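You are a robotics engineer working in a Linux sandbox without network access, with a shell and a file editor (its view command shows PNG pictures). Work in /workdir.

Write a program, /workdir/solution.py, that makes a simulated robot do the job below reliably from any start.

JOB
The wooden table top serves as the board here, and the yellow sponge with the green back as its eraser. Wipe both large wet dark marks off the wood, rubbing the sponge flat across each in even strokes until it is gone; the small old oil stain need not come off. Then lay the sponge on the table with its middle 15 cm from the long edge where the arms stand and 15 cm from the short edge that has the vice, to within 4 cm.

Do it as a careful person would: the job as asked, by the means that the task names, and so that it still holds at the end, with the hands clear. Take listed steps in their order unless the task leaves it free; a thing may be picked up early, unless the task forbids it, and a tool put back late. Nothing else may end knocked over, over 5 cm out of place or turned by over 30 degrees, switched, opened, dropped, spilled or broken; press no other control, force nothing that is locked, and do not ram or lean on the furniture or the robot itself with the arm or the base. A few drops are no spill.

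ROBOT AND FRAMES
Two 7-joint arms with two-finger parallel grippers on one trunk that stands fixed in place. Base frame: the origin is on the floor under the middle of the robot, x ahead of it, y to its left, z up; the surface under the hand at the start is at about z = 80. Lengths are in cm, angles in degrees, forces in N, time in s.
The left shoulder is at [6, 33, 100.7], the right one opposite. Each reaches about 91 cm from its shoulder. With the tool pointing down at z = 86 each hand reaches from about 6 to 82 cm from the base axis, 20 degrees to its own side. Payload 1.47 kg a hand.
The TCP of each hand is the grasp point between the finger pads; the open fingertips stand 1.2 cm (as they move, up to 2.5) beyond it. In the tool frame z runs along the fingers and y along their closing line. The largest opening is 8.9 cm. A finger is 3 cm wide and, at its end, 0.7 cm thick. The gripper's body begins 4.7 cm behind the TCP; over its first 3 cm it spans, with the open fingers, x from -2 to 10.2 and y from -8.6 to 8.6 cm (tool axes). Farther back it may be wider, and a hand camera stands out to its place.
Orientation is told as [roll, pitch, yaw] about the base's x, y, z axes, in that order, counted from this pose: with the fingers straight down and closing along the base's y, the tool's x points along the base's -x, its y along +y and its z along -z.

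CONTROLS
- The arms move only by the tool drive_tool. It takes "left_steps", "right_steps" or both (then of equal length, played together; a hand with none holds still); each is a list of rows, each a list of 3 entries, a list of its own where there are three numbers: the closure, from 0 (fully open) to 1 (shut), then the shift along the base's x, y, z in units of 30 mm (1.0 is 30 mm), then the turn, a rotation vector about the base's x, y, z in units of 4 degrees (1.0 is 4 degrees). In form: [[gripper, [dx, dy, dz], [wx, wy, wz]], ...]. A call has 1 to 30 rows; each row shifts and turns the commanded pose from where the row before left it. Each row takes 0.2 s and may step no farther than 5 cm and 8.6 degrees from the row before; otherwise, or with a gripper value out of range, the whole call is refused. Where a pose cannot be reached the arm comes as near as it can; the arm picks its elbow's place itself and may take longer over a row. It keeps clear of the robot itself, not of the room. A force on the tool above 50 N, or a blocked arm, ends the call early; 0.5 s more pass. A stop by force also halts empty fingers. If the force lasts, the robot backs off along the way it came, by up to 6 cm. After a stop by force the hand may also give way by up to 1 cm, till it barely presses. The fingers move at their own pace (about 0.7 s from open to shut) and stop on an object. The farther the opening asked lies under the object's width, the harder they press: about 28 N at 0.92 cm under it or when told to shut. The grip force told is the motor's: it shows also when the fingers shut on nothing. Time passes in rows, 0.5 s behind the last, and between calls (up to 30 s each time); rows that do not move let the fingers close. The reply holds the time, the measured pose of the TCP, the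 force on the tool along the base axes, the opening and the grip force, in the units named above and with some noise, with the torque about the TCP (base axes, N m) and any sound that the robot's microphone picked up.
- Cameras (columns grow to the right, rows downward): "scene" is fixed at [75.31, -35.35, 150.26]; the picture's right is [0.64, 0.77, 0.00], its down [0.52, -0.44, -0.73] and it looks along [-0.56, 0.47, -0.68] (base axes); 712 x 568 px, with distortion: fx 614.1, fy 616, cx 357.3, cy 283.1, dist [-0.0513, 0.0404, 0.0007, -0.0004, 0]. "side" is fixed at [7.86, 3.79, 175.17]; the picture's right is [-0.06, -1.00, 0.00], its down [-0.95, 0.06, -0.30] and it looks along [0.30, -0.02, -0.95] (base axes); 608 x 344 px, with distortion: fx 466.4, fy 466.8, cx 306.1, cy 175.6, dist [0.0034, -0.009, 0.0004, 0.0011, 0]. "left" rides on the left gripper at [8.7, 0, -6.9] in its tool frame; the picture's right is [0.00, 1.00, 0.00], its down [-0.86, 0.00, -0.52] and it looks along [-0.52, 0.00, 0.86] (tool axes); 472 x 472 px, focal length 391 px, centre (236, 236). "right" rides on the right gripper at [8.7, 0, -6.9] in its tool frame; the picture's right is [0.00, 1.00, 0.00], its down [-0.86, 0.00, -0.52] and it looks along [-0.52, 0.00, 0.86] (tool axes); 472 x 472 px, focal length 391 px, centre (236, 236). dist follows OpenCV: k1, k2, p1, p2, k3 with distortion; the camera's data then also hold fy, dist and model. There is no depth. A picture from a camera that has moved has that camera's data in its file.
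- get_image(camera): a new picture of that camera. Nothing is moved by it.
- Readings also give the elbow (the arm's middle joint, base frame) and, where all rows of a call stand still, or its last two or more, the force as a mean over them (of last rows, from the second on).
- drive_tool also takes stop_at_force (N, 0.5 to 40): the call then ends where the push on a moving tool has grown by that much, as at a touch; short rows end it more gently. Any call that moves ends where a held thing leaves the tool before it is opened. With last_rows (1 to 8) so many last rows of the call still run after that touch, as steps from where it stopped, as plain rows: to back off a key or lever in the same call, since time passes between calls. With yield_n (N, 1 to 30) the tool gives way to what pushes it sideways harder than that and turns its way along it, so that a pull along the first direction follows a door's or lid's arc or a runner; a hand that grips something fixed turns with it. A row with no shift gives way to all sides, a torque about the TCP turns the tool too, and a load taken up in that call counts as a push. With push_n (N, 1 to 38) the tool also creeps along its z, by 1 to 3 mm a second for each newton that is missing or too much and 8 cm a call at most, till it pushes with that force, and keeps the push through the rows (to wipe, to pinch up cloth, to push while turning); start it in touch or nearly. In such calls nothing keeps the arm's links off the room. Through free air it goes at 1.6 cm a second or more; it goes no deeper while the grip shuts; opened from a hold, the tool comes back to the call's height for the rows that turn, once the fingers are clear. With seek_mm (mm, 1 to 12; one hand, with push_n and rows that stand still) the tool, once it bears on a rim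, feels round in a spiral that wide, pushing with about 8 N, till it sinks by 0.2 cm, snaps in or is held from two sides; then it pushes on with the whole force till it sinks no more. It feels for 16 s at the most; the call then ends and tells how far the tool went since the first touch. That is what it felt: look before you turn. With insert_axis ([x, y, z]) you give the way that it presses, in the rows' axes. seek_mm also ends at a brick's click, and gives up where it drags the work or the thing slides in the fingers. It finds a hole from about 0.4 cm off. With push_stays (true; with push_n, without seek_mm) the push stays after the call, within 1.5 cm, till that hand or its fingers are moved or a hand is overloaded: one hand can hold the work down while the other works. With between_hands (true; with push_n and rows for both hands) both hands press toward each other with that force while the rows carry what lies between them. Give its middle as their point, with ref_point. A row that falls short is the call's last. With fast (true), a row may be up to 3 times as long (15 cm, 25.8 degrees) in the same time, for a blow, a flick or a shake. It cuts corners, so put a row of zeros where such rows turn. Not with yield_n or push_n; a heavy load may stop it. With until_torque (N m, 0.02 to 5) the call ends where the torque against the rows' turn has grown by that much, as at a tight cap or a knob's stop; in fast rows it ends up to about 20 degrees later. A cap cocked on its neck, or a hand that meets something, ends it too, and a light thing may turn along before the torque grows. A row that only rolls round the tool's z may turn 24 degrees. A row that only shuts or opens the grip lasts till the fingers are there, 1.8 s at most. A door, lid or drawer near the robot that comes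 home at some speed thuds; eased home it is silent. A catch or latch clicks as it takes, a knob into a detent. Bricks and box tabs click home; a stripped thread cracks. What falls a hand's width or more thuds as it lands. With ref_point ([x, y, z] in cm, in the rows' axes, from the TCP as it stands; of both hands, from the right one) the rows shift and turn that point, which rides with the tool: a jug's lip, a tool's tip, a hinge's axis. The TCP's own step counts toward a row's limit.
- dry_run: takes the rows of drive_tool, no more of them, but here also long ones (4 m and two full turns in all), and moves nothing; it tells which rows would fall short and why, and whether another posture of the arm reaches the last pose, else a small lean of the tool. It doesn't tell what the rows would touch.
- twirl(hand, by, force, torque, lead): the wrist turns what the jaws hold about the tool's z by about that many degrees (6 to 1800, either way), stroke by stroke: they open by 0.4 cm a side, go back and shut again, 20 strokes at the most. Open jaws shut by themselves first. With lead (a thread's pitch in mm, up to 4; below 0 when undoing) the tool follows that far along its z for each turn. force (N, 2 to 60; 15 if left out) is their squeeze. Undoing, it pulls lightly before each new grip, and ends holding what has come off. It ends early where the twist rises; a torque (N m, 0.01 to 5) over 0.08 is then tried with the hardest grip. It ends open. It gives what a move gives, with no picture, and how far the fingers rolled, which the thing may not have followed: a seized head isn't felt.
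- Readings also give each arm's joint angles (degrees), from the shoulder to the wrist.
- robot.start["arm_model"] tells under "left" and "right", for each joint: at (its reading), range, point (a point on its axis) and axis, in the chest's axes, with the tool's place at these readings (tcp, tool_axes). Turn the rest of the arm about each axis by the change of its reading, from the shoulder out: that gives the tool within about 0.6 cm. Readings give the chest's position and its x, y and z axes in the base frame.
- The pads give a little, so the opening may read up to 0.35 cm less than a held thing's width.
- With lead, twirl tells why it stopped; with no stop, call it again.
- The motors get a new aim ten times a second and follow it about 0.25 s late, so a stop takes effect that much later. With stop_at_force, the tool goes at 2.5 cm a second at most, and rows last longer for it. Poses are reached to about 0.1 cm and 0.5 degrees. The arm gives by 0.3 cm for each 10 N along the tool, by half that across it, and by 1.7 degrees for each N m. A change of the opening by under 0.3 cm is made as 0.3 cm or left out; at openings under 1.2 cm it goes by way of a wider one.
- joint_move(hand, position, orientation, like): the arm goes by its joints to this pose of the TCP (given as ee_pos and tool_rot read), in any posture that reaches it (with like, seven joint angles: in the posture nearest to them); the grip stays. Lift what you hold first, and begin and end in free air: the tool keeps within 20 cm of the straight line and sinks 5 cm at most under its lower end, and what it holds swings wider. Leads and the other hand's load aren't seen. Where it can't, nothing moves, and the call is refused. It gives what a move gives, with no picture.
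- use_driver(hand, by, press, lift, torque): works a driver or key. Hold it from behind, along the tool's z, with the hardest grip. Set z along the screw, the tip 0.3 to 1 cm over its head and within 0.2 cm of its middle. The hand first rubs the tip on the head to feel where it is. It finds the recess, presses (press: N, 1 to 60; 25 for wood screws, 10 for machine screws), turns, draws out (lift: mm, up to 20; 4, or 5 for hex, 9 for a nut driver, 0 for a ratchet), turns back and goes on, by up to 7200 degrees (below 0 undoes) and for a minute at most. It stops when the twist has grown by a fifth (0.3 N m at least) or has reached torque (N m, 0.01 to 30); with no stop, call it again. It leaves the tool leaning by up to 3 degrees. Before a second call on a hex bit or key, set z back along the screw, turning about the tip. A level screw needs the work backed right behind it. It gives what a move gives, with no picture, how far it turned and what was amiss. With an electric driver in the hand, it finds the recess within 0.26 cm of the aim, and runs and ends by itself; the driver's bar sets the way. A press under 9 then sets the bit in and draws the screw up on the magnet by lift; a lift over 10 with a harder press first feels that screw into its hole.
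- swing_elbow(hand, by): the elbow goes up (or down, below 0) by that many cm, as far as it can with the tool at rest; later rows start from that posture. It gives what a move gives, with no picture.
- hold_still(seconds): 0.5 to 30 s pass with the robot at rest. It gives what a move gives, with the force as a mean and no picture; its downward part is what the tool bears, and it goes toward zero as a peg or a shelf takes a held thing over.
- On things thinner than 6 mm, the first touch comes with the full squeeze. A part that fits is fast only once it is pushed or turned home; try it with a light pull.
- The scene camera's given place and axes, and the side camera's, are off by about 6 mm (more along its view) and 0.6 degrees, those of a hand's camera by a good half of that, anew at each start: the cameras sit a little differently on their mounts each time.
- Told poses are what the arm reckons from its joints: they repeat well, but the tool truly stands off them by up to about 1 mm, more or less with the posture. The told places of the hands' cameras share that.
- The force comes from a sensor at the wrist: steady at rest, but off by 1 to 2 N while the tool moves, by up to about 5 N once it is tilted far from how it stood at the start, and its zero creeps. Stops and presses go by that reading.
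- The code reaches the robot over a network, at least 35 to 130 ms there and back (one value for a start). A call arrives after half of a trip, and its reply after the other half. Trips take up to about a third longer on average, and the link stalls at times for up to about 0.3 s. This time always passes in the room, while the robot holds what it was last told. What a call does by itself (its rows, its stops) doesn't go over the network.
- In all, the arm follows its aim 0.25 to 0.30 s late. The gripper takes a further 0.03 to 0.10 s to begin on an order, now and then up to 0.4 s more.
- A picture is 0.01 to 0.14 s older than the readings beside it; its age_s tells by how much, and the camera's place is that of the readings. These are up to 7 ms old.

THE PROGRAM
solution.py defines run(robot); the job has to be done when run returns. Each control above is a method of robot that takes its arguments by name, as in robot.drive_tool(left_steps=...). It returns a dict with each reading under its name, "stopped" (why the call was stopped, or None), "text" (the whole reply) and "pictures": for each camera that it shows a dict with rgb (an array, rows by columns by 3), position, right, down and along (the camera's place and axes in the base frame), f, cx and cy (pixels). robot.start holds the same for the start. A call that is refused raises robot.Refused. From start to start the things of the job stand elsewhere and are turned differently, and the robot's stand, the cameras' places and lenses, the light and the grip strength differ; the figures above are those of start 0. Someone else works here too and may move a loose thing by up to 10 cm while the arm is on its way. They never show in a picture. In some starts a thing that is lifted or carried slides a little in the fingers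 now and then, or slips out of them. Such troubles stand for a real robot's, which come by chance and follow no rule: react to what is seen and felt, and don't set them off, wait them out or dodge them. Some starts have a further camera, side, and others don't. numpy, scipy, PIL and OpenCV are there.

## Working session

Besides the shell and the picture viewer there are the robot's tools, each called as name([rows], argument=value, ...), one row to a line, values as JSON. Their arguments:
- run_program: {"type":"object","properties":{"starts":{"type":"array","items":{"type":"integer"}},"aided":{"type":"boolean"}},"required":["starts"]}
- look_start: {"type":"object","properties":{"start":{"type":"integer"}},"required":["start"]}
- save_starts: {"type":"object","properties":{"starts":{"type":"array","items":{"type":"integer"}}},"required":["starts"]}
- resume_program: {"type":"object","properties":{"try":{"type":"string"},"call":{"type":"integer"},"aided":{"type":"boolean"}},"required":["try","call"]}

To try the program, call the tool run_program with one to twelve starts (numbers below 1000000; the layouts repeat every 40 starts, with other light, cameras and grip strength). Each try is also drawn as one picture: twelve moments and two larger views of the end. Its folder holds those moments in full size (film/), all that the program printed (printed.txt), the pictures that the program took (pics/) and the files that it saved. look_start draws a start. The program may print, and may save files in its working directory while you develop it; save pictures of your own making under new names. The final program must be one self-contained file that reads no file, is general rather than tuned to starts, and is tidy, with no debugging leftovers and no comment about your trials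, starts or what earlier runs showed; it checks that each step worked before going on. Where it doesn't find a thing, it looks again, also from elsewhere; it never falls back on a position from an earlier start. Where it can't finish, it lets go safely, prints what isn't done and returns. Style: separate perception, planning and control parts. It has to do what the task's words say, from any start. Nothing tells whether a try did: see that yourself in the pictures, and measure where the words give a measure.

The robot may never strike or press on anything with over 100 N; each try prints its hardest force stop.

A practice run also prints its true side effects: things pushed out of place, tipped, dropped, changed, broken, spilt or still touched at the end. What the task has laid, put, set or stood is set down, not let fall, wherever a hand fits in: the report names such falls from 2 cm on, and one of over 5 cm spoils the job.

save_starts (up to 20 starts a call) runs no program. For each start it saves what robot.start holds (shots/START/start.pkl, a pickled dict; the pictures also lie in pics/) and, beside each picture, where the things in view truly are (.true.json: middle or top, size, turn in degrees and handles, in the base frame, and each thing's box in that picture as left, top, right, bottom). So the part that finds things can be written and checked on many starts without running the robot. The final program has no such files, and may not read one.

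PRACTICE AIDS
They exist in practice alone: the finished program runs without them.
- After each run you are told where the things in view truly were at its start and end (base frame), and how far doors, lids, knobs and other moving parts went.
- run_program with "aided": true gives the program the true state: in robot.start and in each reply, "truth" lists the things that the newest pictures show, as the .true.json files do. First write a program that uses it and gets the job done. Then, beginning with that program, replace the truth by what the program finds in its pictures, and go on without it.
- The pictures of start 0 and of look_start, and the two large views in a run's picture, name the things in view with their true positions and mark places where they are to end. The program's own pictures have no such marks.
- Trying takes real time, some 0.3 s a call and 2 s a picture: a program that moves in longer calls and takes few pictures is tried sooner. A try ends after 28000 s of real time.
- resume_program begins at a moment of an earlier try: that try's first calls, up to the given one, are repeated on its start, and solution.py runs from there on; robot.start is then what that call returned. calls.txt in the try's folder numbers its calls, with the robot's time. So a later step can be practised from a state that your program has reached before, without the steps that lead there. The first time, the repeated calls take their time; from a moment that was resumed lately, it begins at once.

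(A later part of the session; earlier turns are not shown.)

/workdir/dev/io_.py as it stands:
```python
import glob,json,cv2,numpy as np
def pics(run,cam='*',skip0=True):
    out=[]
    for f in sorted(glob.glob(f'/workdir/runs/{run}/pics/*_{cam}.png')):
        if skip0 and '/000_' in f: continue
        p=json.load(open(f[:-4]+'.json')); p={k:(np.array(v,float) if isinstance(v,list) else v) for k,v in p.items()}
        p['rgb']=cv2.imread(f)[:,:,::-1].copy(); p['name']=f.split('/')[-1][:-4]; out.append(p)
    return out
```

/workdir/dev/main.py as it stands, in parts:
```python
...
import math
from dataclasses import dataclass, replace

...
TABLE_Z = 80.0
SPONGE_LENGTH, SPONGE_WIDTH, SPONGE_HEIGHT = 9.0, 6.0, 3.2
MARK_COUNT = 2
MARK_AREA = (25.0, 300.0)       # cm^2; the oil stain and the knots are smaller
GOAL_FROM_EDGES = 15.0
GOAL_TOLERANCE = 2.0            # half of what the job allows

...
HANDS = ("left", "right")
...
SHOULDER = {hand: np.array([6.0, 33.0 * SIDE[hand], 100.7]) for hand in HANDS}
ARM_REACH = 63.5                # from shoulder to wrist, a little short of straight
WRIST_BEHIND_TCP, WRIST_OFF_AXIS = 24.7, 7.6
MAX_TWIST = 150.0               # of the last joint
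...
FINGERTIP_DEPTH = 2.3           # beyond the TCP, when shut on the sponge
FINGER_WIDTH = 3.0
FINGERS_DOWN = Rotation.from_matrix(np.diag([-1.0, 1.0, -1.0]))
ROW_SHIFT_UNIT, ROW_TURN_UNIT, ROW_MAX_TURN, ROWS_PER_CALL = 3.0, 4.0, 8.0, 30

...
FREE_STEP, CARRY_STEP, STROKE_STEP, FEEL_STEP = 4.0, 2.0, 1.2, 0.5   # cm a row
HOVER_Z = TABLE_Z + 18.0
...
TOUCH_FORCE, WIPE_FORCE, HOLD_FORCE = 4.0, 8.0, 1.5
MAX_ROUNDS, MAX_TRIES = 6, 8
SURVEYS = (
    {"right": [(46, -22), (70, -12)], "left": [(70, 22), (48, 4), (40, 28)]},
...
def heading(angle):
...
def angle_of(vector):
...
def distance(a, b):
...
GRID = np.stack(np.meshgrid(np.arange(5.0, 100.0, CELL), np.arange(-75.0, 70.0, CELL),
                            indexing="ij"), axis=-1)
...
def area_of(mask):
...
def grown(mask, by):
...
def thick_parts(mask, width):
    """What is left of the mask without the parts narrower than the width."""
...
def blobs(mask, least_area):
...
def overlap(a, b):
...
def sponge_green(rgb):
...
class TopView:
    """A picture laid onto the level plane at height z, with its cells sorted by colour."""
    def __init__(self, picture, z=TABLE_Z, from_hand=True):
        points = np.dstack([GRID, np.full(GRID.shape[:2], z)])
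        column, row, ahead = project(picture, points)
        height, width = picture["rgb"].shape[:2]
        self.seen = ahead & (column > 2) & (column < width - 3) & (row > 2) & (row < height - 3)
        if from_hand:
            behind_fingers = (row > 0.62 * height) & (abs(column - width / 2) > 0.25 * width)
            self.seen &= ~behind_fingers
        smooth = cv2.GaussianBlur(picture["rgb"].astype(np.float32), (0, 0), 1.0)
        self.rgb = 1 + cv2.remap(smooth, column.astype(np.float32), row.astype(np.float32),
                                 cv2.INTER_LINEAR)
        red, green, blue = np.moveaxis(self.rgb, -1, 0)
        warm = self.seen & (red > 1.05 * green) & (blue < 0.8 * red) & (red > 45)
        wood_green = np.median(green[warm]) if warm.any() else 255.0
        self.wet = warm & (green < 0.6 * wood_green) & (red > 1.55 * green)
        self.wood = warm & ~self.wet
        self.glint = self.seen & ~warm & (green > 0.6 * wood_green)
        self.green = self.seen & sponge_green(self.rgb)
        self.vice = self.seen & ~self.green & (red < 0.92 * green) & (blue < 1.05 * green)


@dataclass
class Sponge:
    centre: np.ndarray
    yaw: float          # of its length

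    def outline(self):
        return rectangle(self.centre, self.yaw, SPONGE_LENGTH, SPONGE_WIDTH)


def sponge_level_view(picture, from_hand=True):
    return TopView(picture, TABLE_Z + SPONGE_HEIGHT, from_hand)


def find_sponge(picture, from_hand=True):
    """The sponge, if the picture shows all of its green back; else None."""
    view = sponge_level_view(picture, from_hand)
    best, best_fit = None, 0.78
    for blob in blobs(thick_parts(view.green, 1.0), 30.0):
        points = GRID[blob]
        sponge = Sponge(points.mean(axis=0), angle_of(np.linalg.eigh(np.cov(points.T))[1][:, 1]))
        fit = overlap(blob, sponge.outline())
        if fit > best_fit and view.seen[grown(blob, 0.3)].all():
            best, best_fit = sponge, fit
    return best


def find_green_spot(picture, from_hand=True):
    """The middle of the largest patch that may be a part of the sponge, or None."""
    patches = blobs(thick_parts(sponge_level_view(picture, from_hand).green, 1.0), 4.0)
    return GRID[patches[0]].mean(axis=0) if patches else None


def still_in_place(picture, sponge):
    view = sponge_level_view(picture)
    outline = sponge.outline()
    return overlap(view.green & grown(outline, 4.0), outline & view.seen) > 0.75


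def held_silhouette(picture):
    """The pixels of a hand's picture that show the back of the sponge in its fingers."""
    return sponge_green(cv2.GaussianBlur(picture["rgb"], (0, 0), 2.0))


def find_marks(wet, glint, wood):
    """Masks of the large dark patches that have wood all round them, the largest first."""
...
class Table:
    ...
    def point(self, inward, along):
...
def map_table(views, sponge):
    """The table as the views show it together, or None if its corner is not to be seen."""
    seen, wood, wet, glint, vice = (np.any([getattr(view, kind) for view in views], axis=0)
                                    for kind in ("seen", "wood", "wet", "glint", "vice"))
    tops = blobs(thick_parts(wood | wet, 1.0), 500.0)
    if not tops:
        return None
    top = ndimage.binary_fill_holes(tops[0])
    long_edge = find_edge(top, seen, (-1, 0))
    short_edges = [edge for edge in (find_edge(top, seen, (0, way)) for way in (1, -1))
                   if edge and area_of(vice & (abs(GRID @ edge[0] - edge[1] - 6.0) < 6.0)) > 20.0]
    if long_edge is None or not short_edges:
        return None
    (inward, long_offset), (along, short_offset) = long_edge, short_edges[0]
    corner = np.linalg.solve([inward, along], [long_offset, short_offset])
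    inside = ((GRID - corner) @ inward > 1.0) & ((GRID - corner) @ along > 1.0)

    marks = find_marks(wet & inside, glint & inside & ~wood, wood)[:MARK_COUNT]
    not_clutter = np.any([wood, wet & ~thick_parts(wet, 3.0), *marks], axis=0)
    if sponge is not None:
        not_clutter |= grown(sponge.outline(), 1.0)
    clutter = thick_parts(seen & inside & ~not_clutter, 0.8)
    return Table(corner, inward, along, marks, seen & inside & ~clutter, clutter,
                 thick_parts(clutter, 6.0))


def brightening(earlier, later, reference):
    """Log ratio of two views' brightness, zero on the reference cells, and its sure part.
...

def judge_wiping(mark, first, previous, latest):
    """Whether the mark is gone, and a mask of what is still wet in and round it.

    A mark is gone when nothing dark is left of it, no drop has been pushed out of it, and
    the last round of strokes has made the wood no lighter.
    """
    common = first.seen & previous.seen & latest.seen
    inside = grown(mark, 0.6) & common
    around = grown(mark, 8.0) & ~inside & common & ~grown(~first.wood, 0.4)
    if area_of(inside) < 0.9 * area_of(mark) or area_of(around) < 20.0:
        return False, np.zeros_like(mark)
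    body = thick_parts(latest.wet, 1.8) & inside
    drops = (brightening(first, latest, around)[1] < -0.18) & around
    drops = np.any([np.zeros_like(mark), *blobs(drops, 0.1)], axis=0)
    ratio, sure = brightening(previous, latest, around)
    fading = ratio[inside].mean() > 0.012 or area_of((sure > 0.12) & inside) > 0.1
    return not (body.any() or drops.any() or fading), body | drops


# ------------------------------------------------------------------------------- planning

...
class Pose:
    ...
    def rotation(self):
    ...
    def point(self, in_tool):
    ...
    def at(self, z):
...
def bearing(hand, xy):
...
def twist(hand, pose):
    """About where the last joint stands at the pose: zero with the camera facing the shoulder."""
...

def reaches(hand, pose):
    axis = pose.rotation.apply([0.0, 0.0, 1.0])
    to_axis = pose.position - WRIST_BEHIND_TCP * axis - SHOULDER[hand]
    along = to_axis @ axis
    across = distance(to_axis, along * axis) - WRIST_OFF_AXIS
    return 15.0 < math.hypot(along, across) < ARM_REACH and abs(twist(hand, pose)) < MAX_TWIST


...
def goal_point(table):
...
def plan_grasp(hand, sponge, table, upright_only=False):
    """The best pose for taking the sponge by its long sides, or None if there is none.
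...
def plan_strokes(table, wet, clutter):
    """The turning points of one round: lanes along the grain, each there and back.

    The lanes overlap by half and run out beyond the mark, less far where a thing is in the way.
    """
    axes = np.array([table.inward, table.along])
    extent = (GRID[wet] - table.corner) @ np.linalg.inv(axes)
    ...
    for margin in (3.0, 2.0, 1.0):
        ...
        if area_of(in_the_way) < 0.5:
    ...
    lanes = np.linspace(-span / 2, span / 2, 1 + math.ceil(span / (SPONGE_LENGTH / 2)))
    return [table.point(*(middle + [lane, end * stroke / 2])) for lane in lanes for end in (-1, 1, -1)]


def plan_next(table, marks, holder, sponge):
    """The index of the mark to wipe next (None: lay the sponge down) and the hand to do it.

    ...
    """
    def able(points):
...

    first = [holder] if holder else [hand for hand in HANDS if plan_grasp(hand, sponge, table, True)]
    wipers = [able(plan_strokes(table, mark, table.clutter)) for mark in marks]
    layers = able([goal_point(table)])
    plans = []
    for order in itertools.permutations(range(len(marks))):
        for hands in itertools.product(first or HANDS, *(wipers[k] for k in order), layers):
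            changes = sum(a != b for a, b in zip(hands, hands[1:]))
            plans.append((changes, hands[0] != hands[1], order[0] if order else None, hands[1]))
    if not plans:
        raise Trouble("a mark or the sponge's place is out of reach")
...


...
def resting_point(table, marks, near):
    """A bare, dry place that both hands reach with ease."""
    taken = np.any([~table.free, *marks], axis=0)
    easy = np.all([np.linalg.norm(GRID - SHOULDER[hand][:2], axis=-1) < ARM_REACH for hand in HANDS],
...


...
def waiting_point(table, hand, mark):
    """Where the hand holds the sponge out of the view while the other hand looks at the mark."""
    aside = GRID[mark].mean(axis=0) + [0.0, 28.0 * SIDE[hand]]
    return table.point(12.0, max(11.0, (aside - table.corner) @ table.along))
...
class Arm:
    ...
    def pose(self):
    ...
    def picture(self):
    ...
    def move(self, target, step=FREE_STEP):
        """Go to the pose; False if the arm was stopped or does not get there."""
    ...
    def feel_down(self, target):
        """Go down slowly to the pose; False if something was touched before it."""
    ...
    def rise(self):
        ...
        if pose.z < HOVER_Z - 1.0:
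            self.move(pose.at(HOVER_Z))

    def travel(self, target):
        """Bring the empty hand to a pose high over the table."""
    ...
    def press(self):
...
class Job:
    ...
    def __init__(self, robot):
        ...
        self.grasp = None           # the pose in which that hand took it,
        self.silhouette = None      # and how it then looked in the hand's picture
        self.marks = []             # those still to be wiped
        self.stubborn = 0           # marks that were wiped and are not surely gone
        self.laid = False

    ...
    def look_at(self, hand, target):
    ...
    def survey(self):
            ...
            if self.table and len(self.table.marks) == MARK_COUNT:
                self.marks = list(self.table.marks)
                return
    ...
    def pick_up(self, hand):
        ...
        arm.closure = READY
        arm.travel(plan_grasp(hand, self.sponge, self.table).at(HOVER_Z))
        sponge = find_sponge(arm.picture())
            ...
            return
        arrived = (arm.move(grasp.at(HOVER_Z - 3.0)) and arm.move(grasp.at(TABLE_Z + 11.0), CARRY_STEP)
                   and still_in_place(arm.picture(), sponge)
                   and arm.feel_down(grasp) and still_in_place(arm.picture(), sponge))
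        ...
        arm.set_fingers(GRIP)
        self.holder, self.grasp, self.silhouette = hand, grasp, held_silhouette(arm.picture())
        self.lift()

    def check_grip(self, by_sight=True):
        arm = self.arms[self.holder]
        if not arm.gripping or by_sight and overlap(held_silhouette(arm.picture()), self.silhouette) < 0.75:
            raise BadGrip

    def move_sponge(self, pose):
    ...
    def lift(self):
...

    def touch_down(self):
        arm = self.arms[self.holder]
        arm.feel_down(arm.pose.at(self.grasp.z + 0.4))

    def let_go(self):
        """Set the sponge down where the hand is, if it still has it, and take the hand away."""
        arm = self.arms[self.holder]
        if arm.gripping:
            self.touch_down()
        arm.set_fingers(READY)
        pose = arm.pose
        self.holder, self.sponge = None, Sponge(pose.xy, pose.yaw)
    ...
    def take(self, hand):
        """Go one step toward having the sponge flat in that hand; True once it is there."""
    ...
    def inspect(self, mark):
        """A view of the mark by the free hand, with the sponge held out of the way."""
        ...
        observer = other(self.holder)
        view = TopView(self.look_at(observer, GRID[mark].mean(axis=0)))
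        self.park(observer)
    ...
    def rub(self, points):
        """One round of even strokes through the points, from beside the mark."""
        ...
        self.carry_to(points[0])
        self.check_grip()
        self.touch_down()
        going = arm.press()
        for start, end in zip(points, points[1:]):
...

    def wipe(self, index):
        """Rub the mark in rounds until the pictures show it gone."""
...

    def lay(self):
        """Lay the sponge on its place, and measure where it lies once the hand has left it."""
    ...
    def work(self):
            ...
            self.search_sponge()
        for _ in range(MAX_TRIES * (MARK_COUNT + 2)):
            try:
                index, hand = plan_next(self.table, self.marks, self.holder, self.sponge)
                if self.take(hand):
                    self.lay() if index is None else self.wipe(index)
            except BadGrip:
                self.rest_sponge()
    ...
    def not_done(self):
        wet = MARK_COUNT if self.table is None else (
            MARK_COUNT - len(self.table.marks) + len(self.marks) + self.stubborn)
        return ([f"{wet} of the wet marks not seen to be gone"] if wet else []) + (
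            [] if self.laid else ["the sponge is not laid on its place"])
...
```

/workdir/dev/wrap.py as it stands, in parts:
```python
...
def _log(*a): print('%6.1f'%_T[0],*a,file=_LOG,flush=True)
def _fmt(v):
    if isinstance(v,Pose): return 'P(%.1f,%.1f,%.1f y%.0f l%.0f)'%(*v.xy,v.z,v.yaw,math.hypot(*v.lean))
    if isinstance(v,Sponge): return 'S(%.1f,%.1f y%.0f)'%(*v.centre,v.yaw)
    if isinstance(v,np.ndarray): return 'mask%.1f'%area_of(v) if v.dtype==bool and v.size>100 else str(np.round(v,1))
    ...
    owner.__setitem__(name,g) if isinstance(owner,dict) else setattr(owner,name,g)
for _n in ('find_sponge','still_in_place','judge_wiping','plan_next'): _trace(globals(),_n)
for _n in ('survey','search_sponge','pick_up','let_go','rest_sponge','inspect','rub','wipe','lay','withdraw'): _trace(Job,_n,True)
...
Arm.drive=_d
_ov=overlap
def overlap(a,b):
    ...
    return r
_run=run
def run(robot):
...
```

View /workdir/dev/s.png

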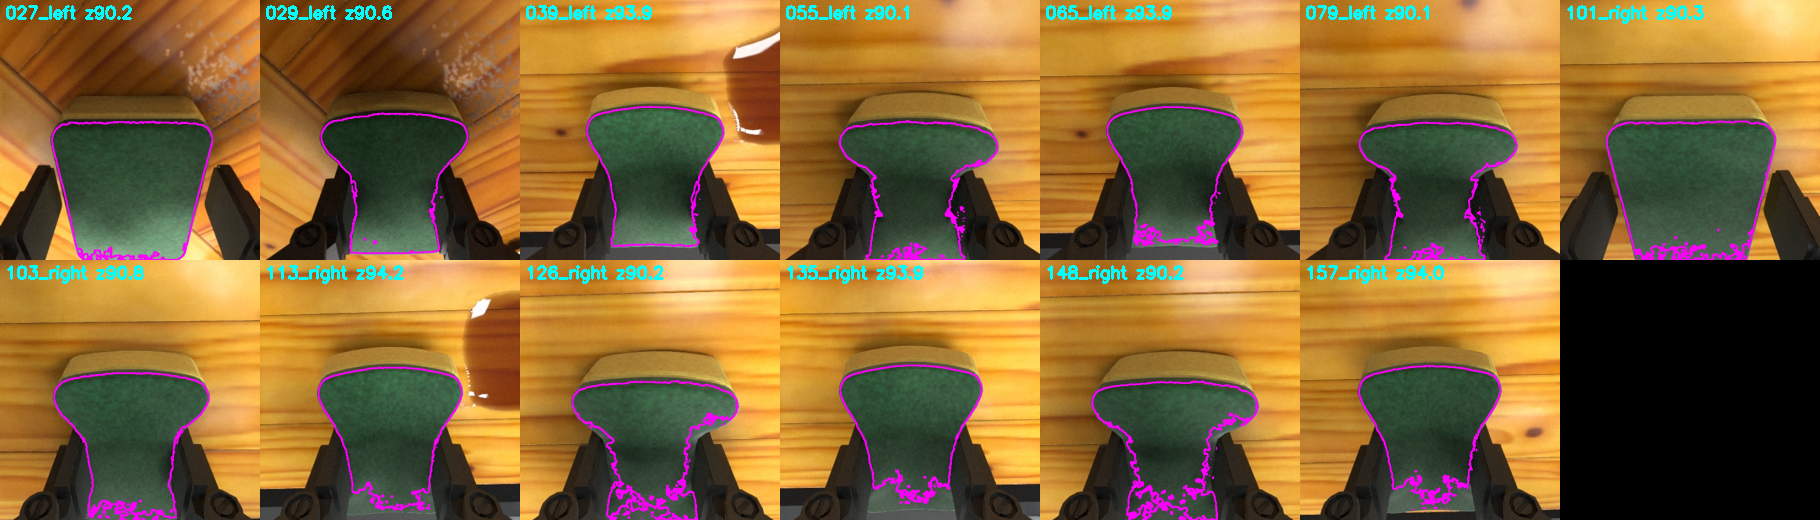

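```bash
cd /workdir/dev && cp main.py main_v1.py && python - <<'EOF'
s=open('main.py').read()
def rep(a,b,n=1):
    global s
    assert s.count(a)==n,(s.count(a),a)
    s=s.replace(a,b)
rep("from dataclasses import dataclass, replace","from dataclasses import dataclass, field, replace")
rep("MAX_ROUNDS, MAX_TRIES = 6, 8\n","MAX_SLIDE = 35.0                # pixels in the hand's picture, about a centimetre\nMAX_ROUNDS, MAX_STEPS = 6, 40\n")
# colours
rep("""        self.vice = self.seen & ~self.green & (red < 0.92 * green) & (blue < 1.05 * green)
""","""        self.teal = self.seen & ~self.green & (red < 0.92 * green) & (blue < 1.05 * green)

    def sponge_colours(self):
        \"\"\"Masks that may hold the sponge's back. Wet, it has a sheen as teal as the vice.\"\"\"
        return self.green, self.green | self.teal
""")
rep("""    best, best_fit = None, 0.78
    for blob in blobs(thick_parts(view.green, 1.0), 30.0):
        points = GRID[blob]
        sponge = Sponge(points.mean(axis=0), angle_of(np.linalg.eigh(np.cov(points.T))[1][:, 1]))
        fit = overlap(blob, sponge.outline())
        if fit > best_fit and view.seen[grown(blob, 0.3)].all():
            best, best_fit = sponge, fit
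    return best
""","""    best, best_fit = None, 0.78
    for colour in view.sponge_colours():
        for blob in blobs(thick_parts(colour, 1.0), 30.0):
            points = GRID[blob]
            sponge = Sponge(points.mean(axis=0), angle_of(np.linalg.eigh(np.cov(points.T))[1][:, 1]))
            fit = overlap(blob, sponge.outline())
            if (fit > best_fit and view.seen[grown(blob, 0.3)].all()
                    and view.green[blob].mean() > 0.4):
                best, best_fit = sponge, fit
    return best
""")
rep("""    return overlap(view.green & grown(outline, 4.0), outline & view.seen) > 0.75


def held_silhouette(picture):
    \"\"\"The pixels of a hand's picture that show the back of the sponge in its fingers.\"\"\"
    return sponge_green(cv2.GaussianBlur(picture["rgb"], (0, 0), 2.0))
""","""    return any(overlap(colour & grown(outline, 4.0), outline & view.seen) > 0.75
               for colour in view.sponge_colours())


def held_edge(picture):
    \"\"\"The pixel in a hand's picture at the middle of the near end of the sponge that it holds.\"\"\"
    green = sponge_green(cv2.GaussianBlur(picture["rgb"], (0, 0), 2.0))
    above_fingers = green[:round(FINGER_ROWS * len(green))]
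    background, *patches = cv2.connectedComponentsWithStats(above_fingers.astype(np.uint8))[2]
    left, top, width, _, _ = max(patches, key=lambda patch: patch[cv2.CC_STAT_AREA], default=background)
    return np.array([left + width / 2, top])
""")
rep("(row > 0.62 * height)","(row > FINGER_ROWS * height)")
rep("FINGER_WIDTH = 3.0\n","FINGER_WIDTH = 3.0\nFINGER_ROWS = 0.62              # the fingers show below this part of a hand's picture\n")
rep("""    seen, wood, wet, glint, vice = (np.any([getattr(view, kind) for view in views], axis=0)
                                    for kind in ("seen", "wood", "wet", "glint", "vice"))""",
"""    seen, wood, wet, glint, vice = (np.any([getattr(view, kind) for view in views], axis=0)
                                    for kind in ("seen", "wood", "wet", "glint", "teal"))""")
rep("""    marks = find_marks(wet & inside, glint & inside & ~wood, wood)[:MARK_COUNT]
    not_clutter = np.any([wood, wet & ~thick_parts(wet, 3.0), *marks], axis=0)
    if sponge is not None:
        not_clutter |= grown(sponge.outline(), 1.0)
""","""    under_sponge = np.zeros_like(wood) if sponge is None else grown(sponge.outline(), 1.0)
    marks = find_marks(wet & inside, glint & inside & ~wood, wood | under_sponge)[:MARK_COUNT]
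    not_clutter = np.any([wood, wet & ~thick_parts(wet, 3.0), under_sponge, *marks], axis=0)
""")
a=s.index("def judge_wiping"); b=s.index("# ------------------------------------------------------------------------------- planning")
s=s[:a]+'''@dataclass
class Mark:
    """A wet mark, followed through the rounds of wiping by views from one place."""
    centre: np.ndarray
    cells: np.ndarray                           # mask of where the wood is or has been wet
    wiper: str = None                           # the hand that has begun on it
    views: list = field(default_factory=list)   # before the first round, and after each
    gone: bool = False

    @property
    def rounds(self):
        return len(self.views) - 1

    def begin(self, view, wiper):
        self.views, self.wiper = [view], wiper
        for patch in find_marks(view.wet, view.glint, view.wood):
            if (patch & self.cells).any():
                self.cells = self.cells | patch

    def things_near(self):
        view = self.views[-1]
        return thick_parts(view.seen & ~view.wood & ~view.wet & ~grown(self.cells, 1.5), 1.0)

    def judge(self, latest):
        """Take in the view after a round.

        The mark is gone when nothing dark is left of it, no drop has been pushed out of it,
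        and the round has made the wood no lighter.
        """
        first, previous = self.views[0], self.views[-1]
        self.views.append(latest)
        common = first.seen & previous.seen & latest.seen
        inside = grown(self.cells, 0.6) & common
        bare = ~grown(~first.wood | ~(latest.wood | latest.wet | latest.glint), 0.4)
        around = (np.linalg.norm(GRID - self.centre, axis=-1) < DROP_RANGE) & ~inside & common & bare
        if area_of(inside) < 0.9 * area_of(self.cells) or area_of(around) < 20.0:
            return
        darker = (brightening(first, latest, around)[1] < -0.18) & around
        drops = [blob for blob in blobs(darker, 0.1) if area_of(blob) < MARK_AREA[0]]
        ratio, sure = brightening(previous, latest, around)
        fading = ratio[inside].mean() > 0.012 or area_of((sure > 0.12) & inside) > 0.1
        self.gone = not (drops or fading or (thick_parts(latest.wet, 1.8) & inside).any())
        self.cells = np.any([self.cells, *drops], axis=0)


'''+s[b:]
rep("GOAL_FROM_EDGES = 15.0\n","DROP_RANGE = 16.0               # from a mark's middle, as far as the strokes may push a drop\nGOAL_FROM_EDGES = 15.0\n")
# reach
rep("""def reaches(hand, pose):
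    axis = pose.rotation.apply([0.0, 0.0, 1.0])
    to_axis = pose.position - WRIST_BEHIND_TCP * axis - SHOULDER[hand]
    along = to_axis @ axis
    across = distance(to_axis, along * axis) - WRIST_OFF_AXIS
    return 15.0 < math.hypot(along, across) < ARM_REACH and abs(twist(hand, pose)) < MAX_TWIST
""","""def stretch(hand, pose):
    \"\"\"The distance from the shoulder to the wrist at the pose.\"\"\"
    axis = pose.rotation.apply([0.0, 0.0, 1.0])
    to_axis = pose.position - WRIST_BEHIND_TCP * axis - SHOULDER[hand]
    along = to_axis @ axis
    return math.hypot(along, distance(to_axis, along * axis) - WRIST_OFF_AXIS)


def reaches(hand, pose):
    return 15.0 < stretch(hand, pose) < ARM_REACH and abs(twist(hand, pose)) < MAX_TWIST


def above(hand, pose, z):
    \"\"\"The pose raised to that height, and drawn in as far as the arm's length asks.\"\"\"
    raised = pose.at(z)
    for _ in range(40):
        if stretch(hand, raised) > ARM_REACH:
            raised = replace(raised, xy=raised.xy - 0.25 * heading(bearing(hand, pose.xy)))
    return raised
""")
rep("""    return [table.point(*(middle + [lane, end * stroke / 2])) for lane in lanes for end in (-1, 1, -1)]""",
"""    return [table.point(*np.maximum(middle + [lane, end * stroke / 2], SPONGE_LENGTH / 2))
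            for lane in lanes for end in (-1, 1, -1)]""")
rep("""    \"\"\"The index of the mark to wipe next (None: lay the sponge down) and the hand to do it.""",
"""    \"\"\"The mark to wipe next (None: lay the sponge down) and the hand to do it.""")
rep("""    wipers = [able(plan_strokes(table, mark, table.clutter)) for mark in marks]
    layers = able([goal_point(table)])
    plans = []
    for order in itertools.permutations(range(len(marks))):
        for hands in itertools.product(first or HANDS, *(wipers[k] for k in order), layers):
            changes = sum(a != b for a, b in zip(hands, hands[1:]))
            plans.append((changes, hands[0] != hands[1], order[0] if order else None, hands[1]))
""","""    steps = [(mark, [mark.wiper] if mark.wiper else able(plan_strokes(table, mark.cells, table.clutter)))
             for mark in marks if not mark.gone and mark.rounds < MAX_ROUNDS]
    last_step = (None, able([goal_point(table)]))
    plans = []
    for order in itertools.permutations(steps):
        targets, able_hands = zip(*order, last_step)
        for hands in itertools.product(first or HANDS, *able_hands):
            changes = sum(a != b for a, b in zip(hands, hands[1:]))
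            plans.append((changes, hands[0] != hands[1], targets[0], hands[1]))
""")
rep("""    taken = np.any([~table.free, *marks], axis=0)""","""    taken = np.any([~table.free, *(mark.cells for mark in marks if not mark.gone)], axis=0)""")
rep("aside = GRID[mark].mean(axis=0) + [0.0","aside = mark.centre + [0.0")
rep("self.move(pose.at(HOVER_Z))","self.move(above(self.hand, pose, HOVER_Z))")
rep("""        self.silhouette = None      # and how it then looked in the hand's picture
        self.marks = []             # those still to be wiped
        self.stubborn = 0           # marks that were wiped and are not surely gone
""","""        self.edge = None            # and where its end then was in the hand's picture
        self.marks = []
""")
rep("self.marks = list(self.table.marks)","self.marks = [Mark(GRID[cells].mean(axis=0), cells) for cells in self.table.marks]")
rep("arm.travel(plan_grasp(hand, self.sponge, self.table).at(HOVER_Z))","arm.travel(above(hand, plan_grasp(hand, self.sponge, self.table), HOVER_Z))")
rep("""        arrived = (arm.move(grasp.at(HOVER_Z - 3.0)) and arm.move(grasp.at(TABLE_Z + 11.0), CARRY_STEP)
""","""        arrived = (arm.move(above(hand, grasp, HOVER_Z - 3.0))
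                   and arm.move(above(hand, grasp, TABLE_Z + 11.0), CARRY_STEP)
""")
rep("self.holder, self.grasp, self.silhouette = hand, grasp, held_silhouette(arm.picture())","self.holder, self.grasp, self.edge = hand, grasp, held_edge(arm.picture())")
rep("""    def check_grip(self, by_sight=True):
        arm = self.arms[self.holder]
        if not arm.gripping or by_sight and overlap(held_silhouette(arm.picture()), self.silhouette) < 0.75:
            raise BadGrip
""","""    def check_grip(self):
        arm = self.arms[self.holder]
        if not arm.gripping or distance(held_edge(arm.picture()), self.edge) > MAX_SLIDE:
            raise BadGrip
""")
rep("""    def touch_down(self):
        arm = self.arms[self.holder]
        arm.feel_down(arm.pose.at(self.grasp.z + 0.4))
""","""    def touch_down(self):
        \"\"\"Lower the sponge onto the table; False if it touches much sooner than it should.\"\"\"
        arm = self.arms[self.holder]
        arm.feel_down(arm.pose.at(self.grasp.z + 0.4))
        return arm.pose.z < self.grasp.z + 1.4
""")
rep("view = TopView(self.look_at(observer, GRID[mark].mean(axis=0)))","view = TopView(self.look_at(observer, mark.centre))")
rep("""        self.touch_down()
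        going = arm.press()
""","""        going = self.touch_down() and arm.press()
""")
rep("""        self.check_grip()
        self.lift()
""","""        self.lift()
""")
a=s.index("    def wipe(self, index)"); b=s.index("    def lay(self)")
s=s[:a]+'''    def wipe(self, mark):
        """Rub the mark for one round, and look how much is left of it."""
        if not mark.views:
            mark.begin(self.inspect(mark), self.holder)
        self.rub(plan_strokes(self.table, mark.cells, mark.things_near()))
        mark.judge(self.inspect(mark))

'''+s[b:]
rep("""        for _ in range(MAX_TRIES * (MARK_COUNT + 2)):
            try:
                index, hand = plan_next(self.table, self.marks, self.holder, self.sponge)
                if self.take(hand):
                    self.lay() if index is None else self.wipe(index)
""","""        for _ in range(MAX_STEPS):
            mark, hand = plan_next(self.table, self.marks, self.holder, self.sponge)
            try:
                if not self.take(hand):
                    continue
                if mark is None:
                    self.lay()
                else:
                    self.wipe(mark)
""")
rep("""        wet = MARK_COUNT if self.table is None else (
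            MARK_COUNT - len(self.table.marks) + len(self.marks) + self.stubborn)
""","""        wet = MARK_COUNT - sum(mark.gone for mark in self.marks)
""")
open('main.py','w').write(s)
w=open('wrap.py').read()
w=w.replace("('find_sponge','still_in_place','judge_wiping','plan_next')","('find_sponge','still_in_place','held_edge','plan_next')")
a=w.index("_ov=overlap"); b=w.index("_run=run")
w=w[:a]+'''_judge=Mark.judge
def _j(self,latest):
    a0=area_of(self.cells); prev=self.views[-1]; _judge(self,latest)
    ins=grown(self.cells,.6)&prev.seen&latest.seen; ar=(np.linalg.norm(GRID-self.centre,axis=-1)<DROP_RANGE)&~ins&prev.wood&latest.wood
    r,s=brightening(prev,latest,ar); d=brightening(self.views[0],latest,ar)[1]
    _log('JUDGE',np.round(self.centre),'round',self.rounds,'gone',self.gone,'area %.1f->%.1f fade %.4f sure %.3f around %.3f'%(a0,area_of(self.cells),r[ins].mean(),s[ins].max(),d[ar].min()))
Mark.judge=_j
'''+w[b:]
w=w.replace("    if isinstance(v,Sponge)","    if isinstance(v,Mark): return 'M(%.0f,%.0f)'%tuple(v.centre)\n    if isinstance(v,Sponge)")
open('wrap.py','w').write(w)
EOF
python - <<'EOF'
import sys; sys.path.insert(0,'/workdir/dev')
import main as M, numpy as np
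from io_ import pics
for run in ('005_start0','005_start1','005_start8'):
    print(run,[(p['name'][:3],round(p['position'][2]),tuple(M.held_edge(p).astype(int))) for p in pics(run) if 'dist' not in p and p['position'][2]<96].__repr__().replace('np.int64',''))
EOF
cat tp.py; python -m pyflakes main.py; awk 'length>105' main.py
```

```text
005_start0 [('024', 90, ((236), (209))), ('026', 90, ((241), (197))), ('035', 94, ((242), (183))), ('050', 90, ((250), (214))), ('061', 94, ((240), (185))), ('076', 90, ((249), (211))), ('090', 94, ((241), (185))), ('105', 90, ((250), (219))), ('114', 94, ((240), (186))), ('127', 90, ((250), (220))), ('136', 94, ((240), (186)))]
005_start1 [('026', 90, ((234), (214))), ('028', 91, ((252), (201))), ('037', 94, ((253), (189))), ('053', 90, ((261), (215))), ('063', 94, ((255), (189))), ('077', 90, ((261), (215))), ('092', 94, ((253), (188))), ('106', 90, ((262), (217))), ('115', 94, ((253), (187))), ('129', 90, ((262), (217))), ('139', 94, ((251), (187)))]
005_start8 [('027', 90, ((240), (220))), ('029', 91, ((244), (205))), ('039', 94, ((245), (193))), ('055', 90, ((251), (219))), ('065', 94, ((245), (194))), ('079', 90, ((250), (222))), ('101', 90, ((238), (220))), ('103', 91, ((238), (205))), ('113', 94, ((236), (195))), ('126', 90, ((245), (219))), ('135', 94, ((238), (191))), ('148', 90, ((244), (220))), ('157', 94, ((235), (192)))]
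import sys,json,glob,time,numpy as np,cv2
import main as M
from io_ import pics
from sheet import sheet
def truth(n):
    T={}
    for f in glob.glob(f'/workdir/shots/{n%40}/pics/*.true.json'):
        for t in json.load(open(f))['things']: T[t['name']]=t
    k=np.array(T['sponge']['corners'])[:,:2];e=max([k[1]-k[0],k[2]-k[1]],key=np.linalg.norm)
    v=T['vice jaw']['centre']
    return np.array(T['sponge']['centre'][:2]),M.angle_of(e),np.array([v[0]-38,v[1]+1])
def draw(views,tb,sp):
    im=np.zeros(M.GRID.shape[:2]+(3,),'u1')
    for v in views: im[v.seen]=np.clip(v.rgb[v.seen],0,255)
    def con(m,c): cv2.drawContours(im,cv2.findContours(m.astype('u1'),cv2.RETR_LIST,cv2.CHAIN_APPROX_NONE)[0],-1,c,1)
    if tb:
        con(tb.clutter,(255,0,255));con(tb.bulky,(255,0,0))
        for m in tb.marks:
            con(m,(0,255,255))
            P=np.array([M.cell_of(p)[::-1] for p in M.plan_strokes(tb,m,tb.clutter)],'i4');cv2.polylines(im,[P],False,(0,0,255))
        for p in (tb.corner,M.goal_point(tb)): cv2.drawMarker(im,tuple(map(int,M.cell_of(p)[::-1])),(0,255,0))
        cv2.circle(im,tuple(map(int,M.cell_of(M.resting_point(tb,tb.marks,sp.centre if sp else (50,0)))[::-1])),8,(255,255,255),2)
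    if sp: con(sp.outline(),(0,255,0))
    return im[::-1,::-1][:,40:640]
if __name__=='__main__':
  out=[]
  for d in sorted(glob.glob('/workdir/runs/'+sys.argv[1]+'_*')):
    run=d.split('/')[-1];n=int(run.split('start')[1]);c,yaw,corner=truth(n)
    P=[p for p in pics(run) if 'dist' not in p][:5];t=time.time();sp=None;errs=[]
    for p in P:
        s=M.find_sponge(p)
        if s: sp=s;errs.append('%.1f/%.0f'%(M.distance(s.centre,c),M.wrap(s.yaw-yaw,180)))
    for p in pics(run,skip0=False):
        if 'dist' in p and p['name'].startswith('000'):
            s=M.find_sponge(p,False); errs.append(p['name'][4:6]+(':%.1f'%M.distance(s.centre,c) if s else ':-'))
    V=[M.TopView(p) for p in P];tb=M.map_table(V,sp)
    print(n,errs,'t%.1f'%(time.time()-t),*( [np.round(tb.corner-corner,1),'goal',np.round(M.goal_point(tb)-corner-[15,-15],1),round(M.angle_of(tb.inward),1),round(M.angle_of(tb.along),1),[round(M.area_of(m)) for m in tb.marks],M.plan_next(tb,tb.marks,None,sp or M.Sponge(c,yaw))] if tb else ['NO TABLE']))
    out.append((run,draw(V,tb,sp)))
  sheet(out,'s.png',w=480,h=380,cols=4)
python3.13: No module named pyflakes
```

```bash
cd /workdir/dev && sed -i 's/M.plan_next(tb,tb.marks,None,sp or M.Sponge(c,yaw))/M.plan_next(tb,[M.Mark(M.GRID[m].mean(0),m) for m in tb.marks],None,sp or M.Sponge(c,yaw))[1]/; s/M.resting_point(tb,tb.marks,/M.resting_point(tb,[M.Mark(0,m) for m in tb.marks],/' tp.py && python tp.py 004 && python - <<'EOF'
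# offline replay of the judge on recorded inspection pictures
import sys; sys.path.insert(0,'/workdir/dev')
import main as M, numpy as np
from io_ import pics
P=[p for p in pics('005_start8') if 'dist' not in p]
tb=M.map_table([M.TopView(p) for p in P[:5]],M.find_sponge(P[2]))
D={p['name'][:3]:p for p in P}
for cells,names in ((tb.marks[1],('035','061','085')),(tb.marks[0],('109','131','153'))):
    m=M.Mark(M.GRID[cells].mean(0),cells); m.begin(M.TopView(D[names[0]]),'left')
    for n in names[1:]:
        m.judge(M.TopView(D[n])); print(m.centre,m.rounds,m.gone,M.area_of(m.cells),M.area_of(m.things_near()))
EOF
cat main.py wrap.py > ../solution.py
```

```text
40 ['0.6/-1', 'sc:1.4', 'si:0.7'] t1.2 [-0.1  0.6] goal [-0.1  0.5] -0.3 -90.1 [128, 109] left
41 ['0.4/1', 'sc:0.1', 'si:0.4'] t1.0 [-0.4  0.2] goal [-0.4  0.2] -0.2 -90.0 [107, 103] right
42 ['0.1/0', '0.2/-0', 'sc:0.9', 'si:0.5'] t1.0 [-0.6  0.1] goal [-0.5  0.2] 0.3 -89.6 [105, 106] left
43 ['sc:1.3', 'si:0.7'] t1.1 [-0.5 -0. ] goal [-0.7  0.1] 0.3 -90.6 [119, 120] right
44 ['0.2/-1', 'sc:0.2', 'si:0.1'] t1.1 [-0.2  0.2] goal [-0.2  0.2] -0.0 -90.0 [105, 103] left
45 ['0.2/0', 'sc:0.1', 'si:0.6'] t1.0 [-0.2  0.1] goal [0.  0.2] 0.1 -89.1 [107, 105] left
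46 ['0.5/0', 'sc:1.2', 'si:1.3'] t1.1 [-0.6  0.6] goal [-0.6  0.6] 0.0 -90.0 [106, 103] right
47 ['0.2/0', 'sc:0.7', 'si:0.7'] t1.1 [0.5 0.2] goal [0.5 0.1] -0.5 -90.1 [105, 105] right
48 ['0.5/-0', 'sc:1.7', 'si:0.3'] t1.0 [-0.5 -0. ] goal [-0.5  0.1] 0.4 -90.1 [107, 108] left
49 ['0.1/0', 'sc:1.8', 'si:0.1'] t1.1 [0.  0.2] goal [0.1 0.2] -0.0 -89.6 [126, 104] left
51 ['0.4/0', 'sc:1.0', 'si:0.3'] t1.1 [-0.8  0.9] goal [-0.8  1. ] 0.6 -90.1 [109, 104] right
57 ['0.6/1', 'sc:0.9', 'si:0.6'] t1.1 [-0.4  0. ] goal [-0.4  0.2] 0.5 -90.1 [109, 108] right
[45.17534033  0.22395955] 1 False 107.80000000000003 577.6800000000001
[45.17534033  0.22395955] 2 True 107.80000000000003 570.0800000000002
[ 42.93191489 -24.908324  ] 1 False 112.00000000000003 380.00000000000006
[ 42.93191489 -24.908324  ] 2 True 112.00000000000003 396.68000000000006
```

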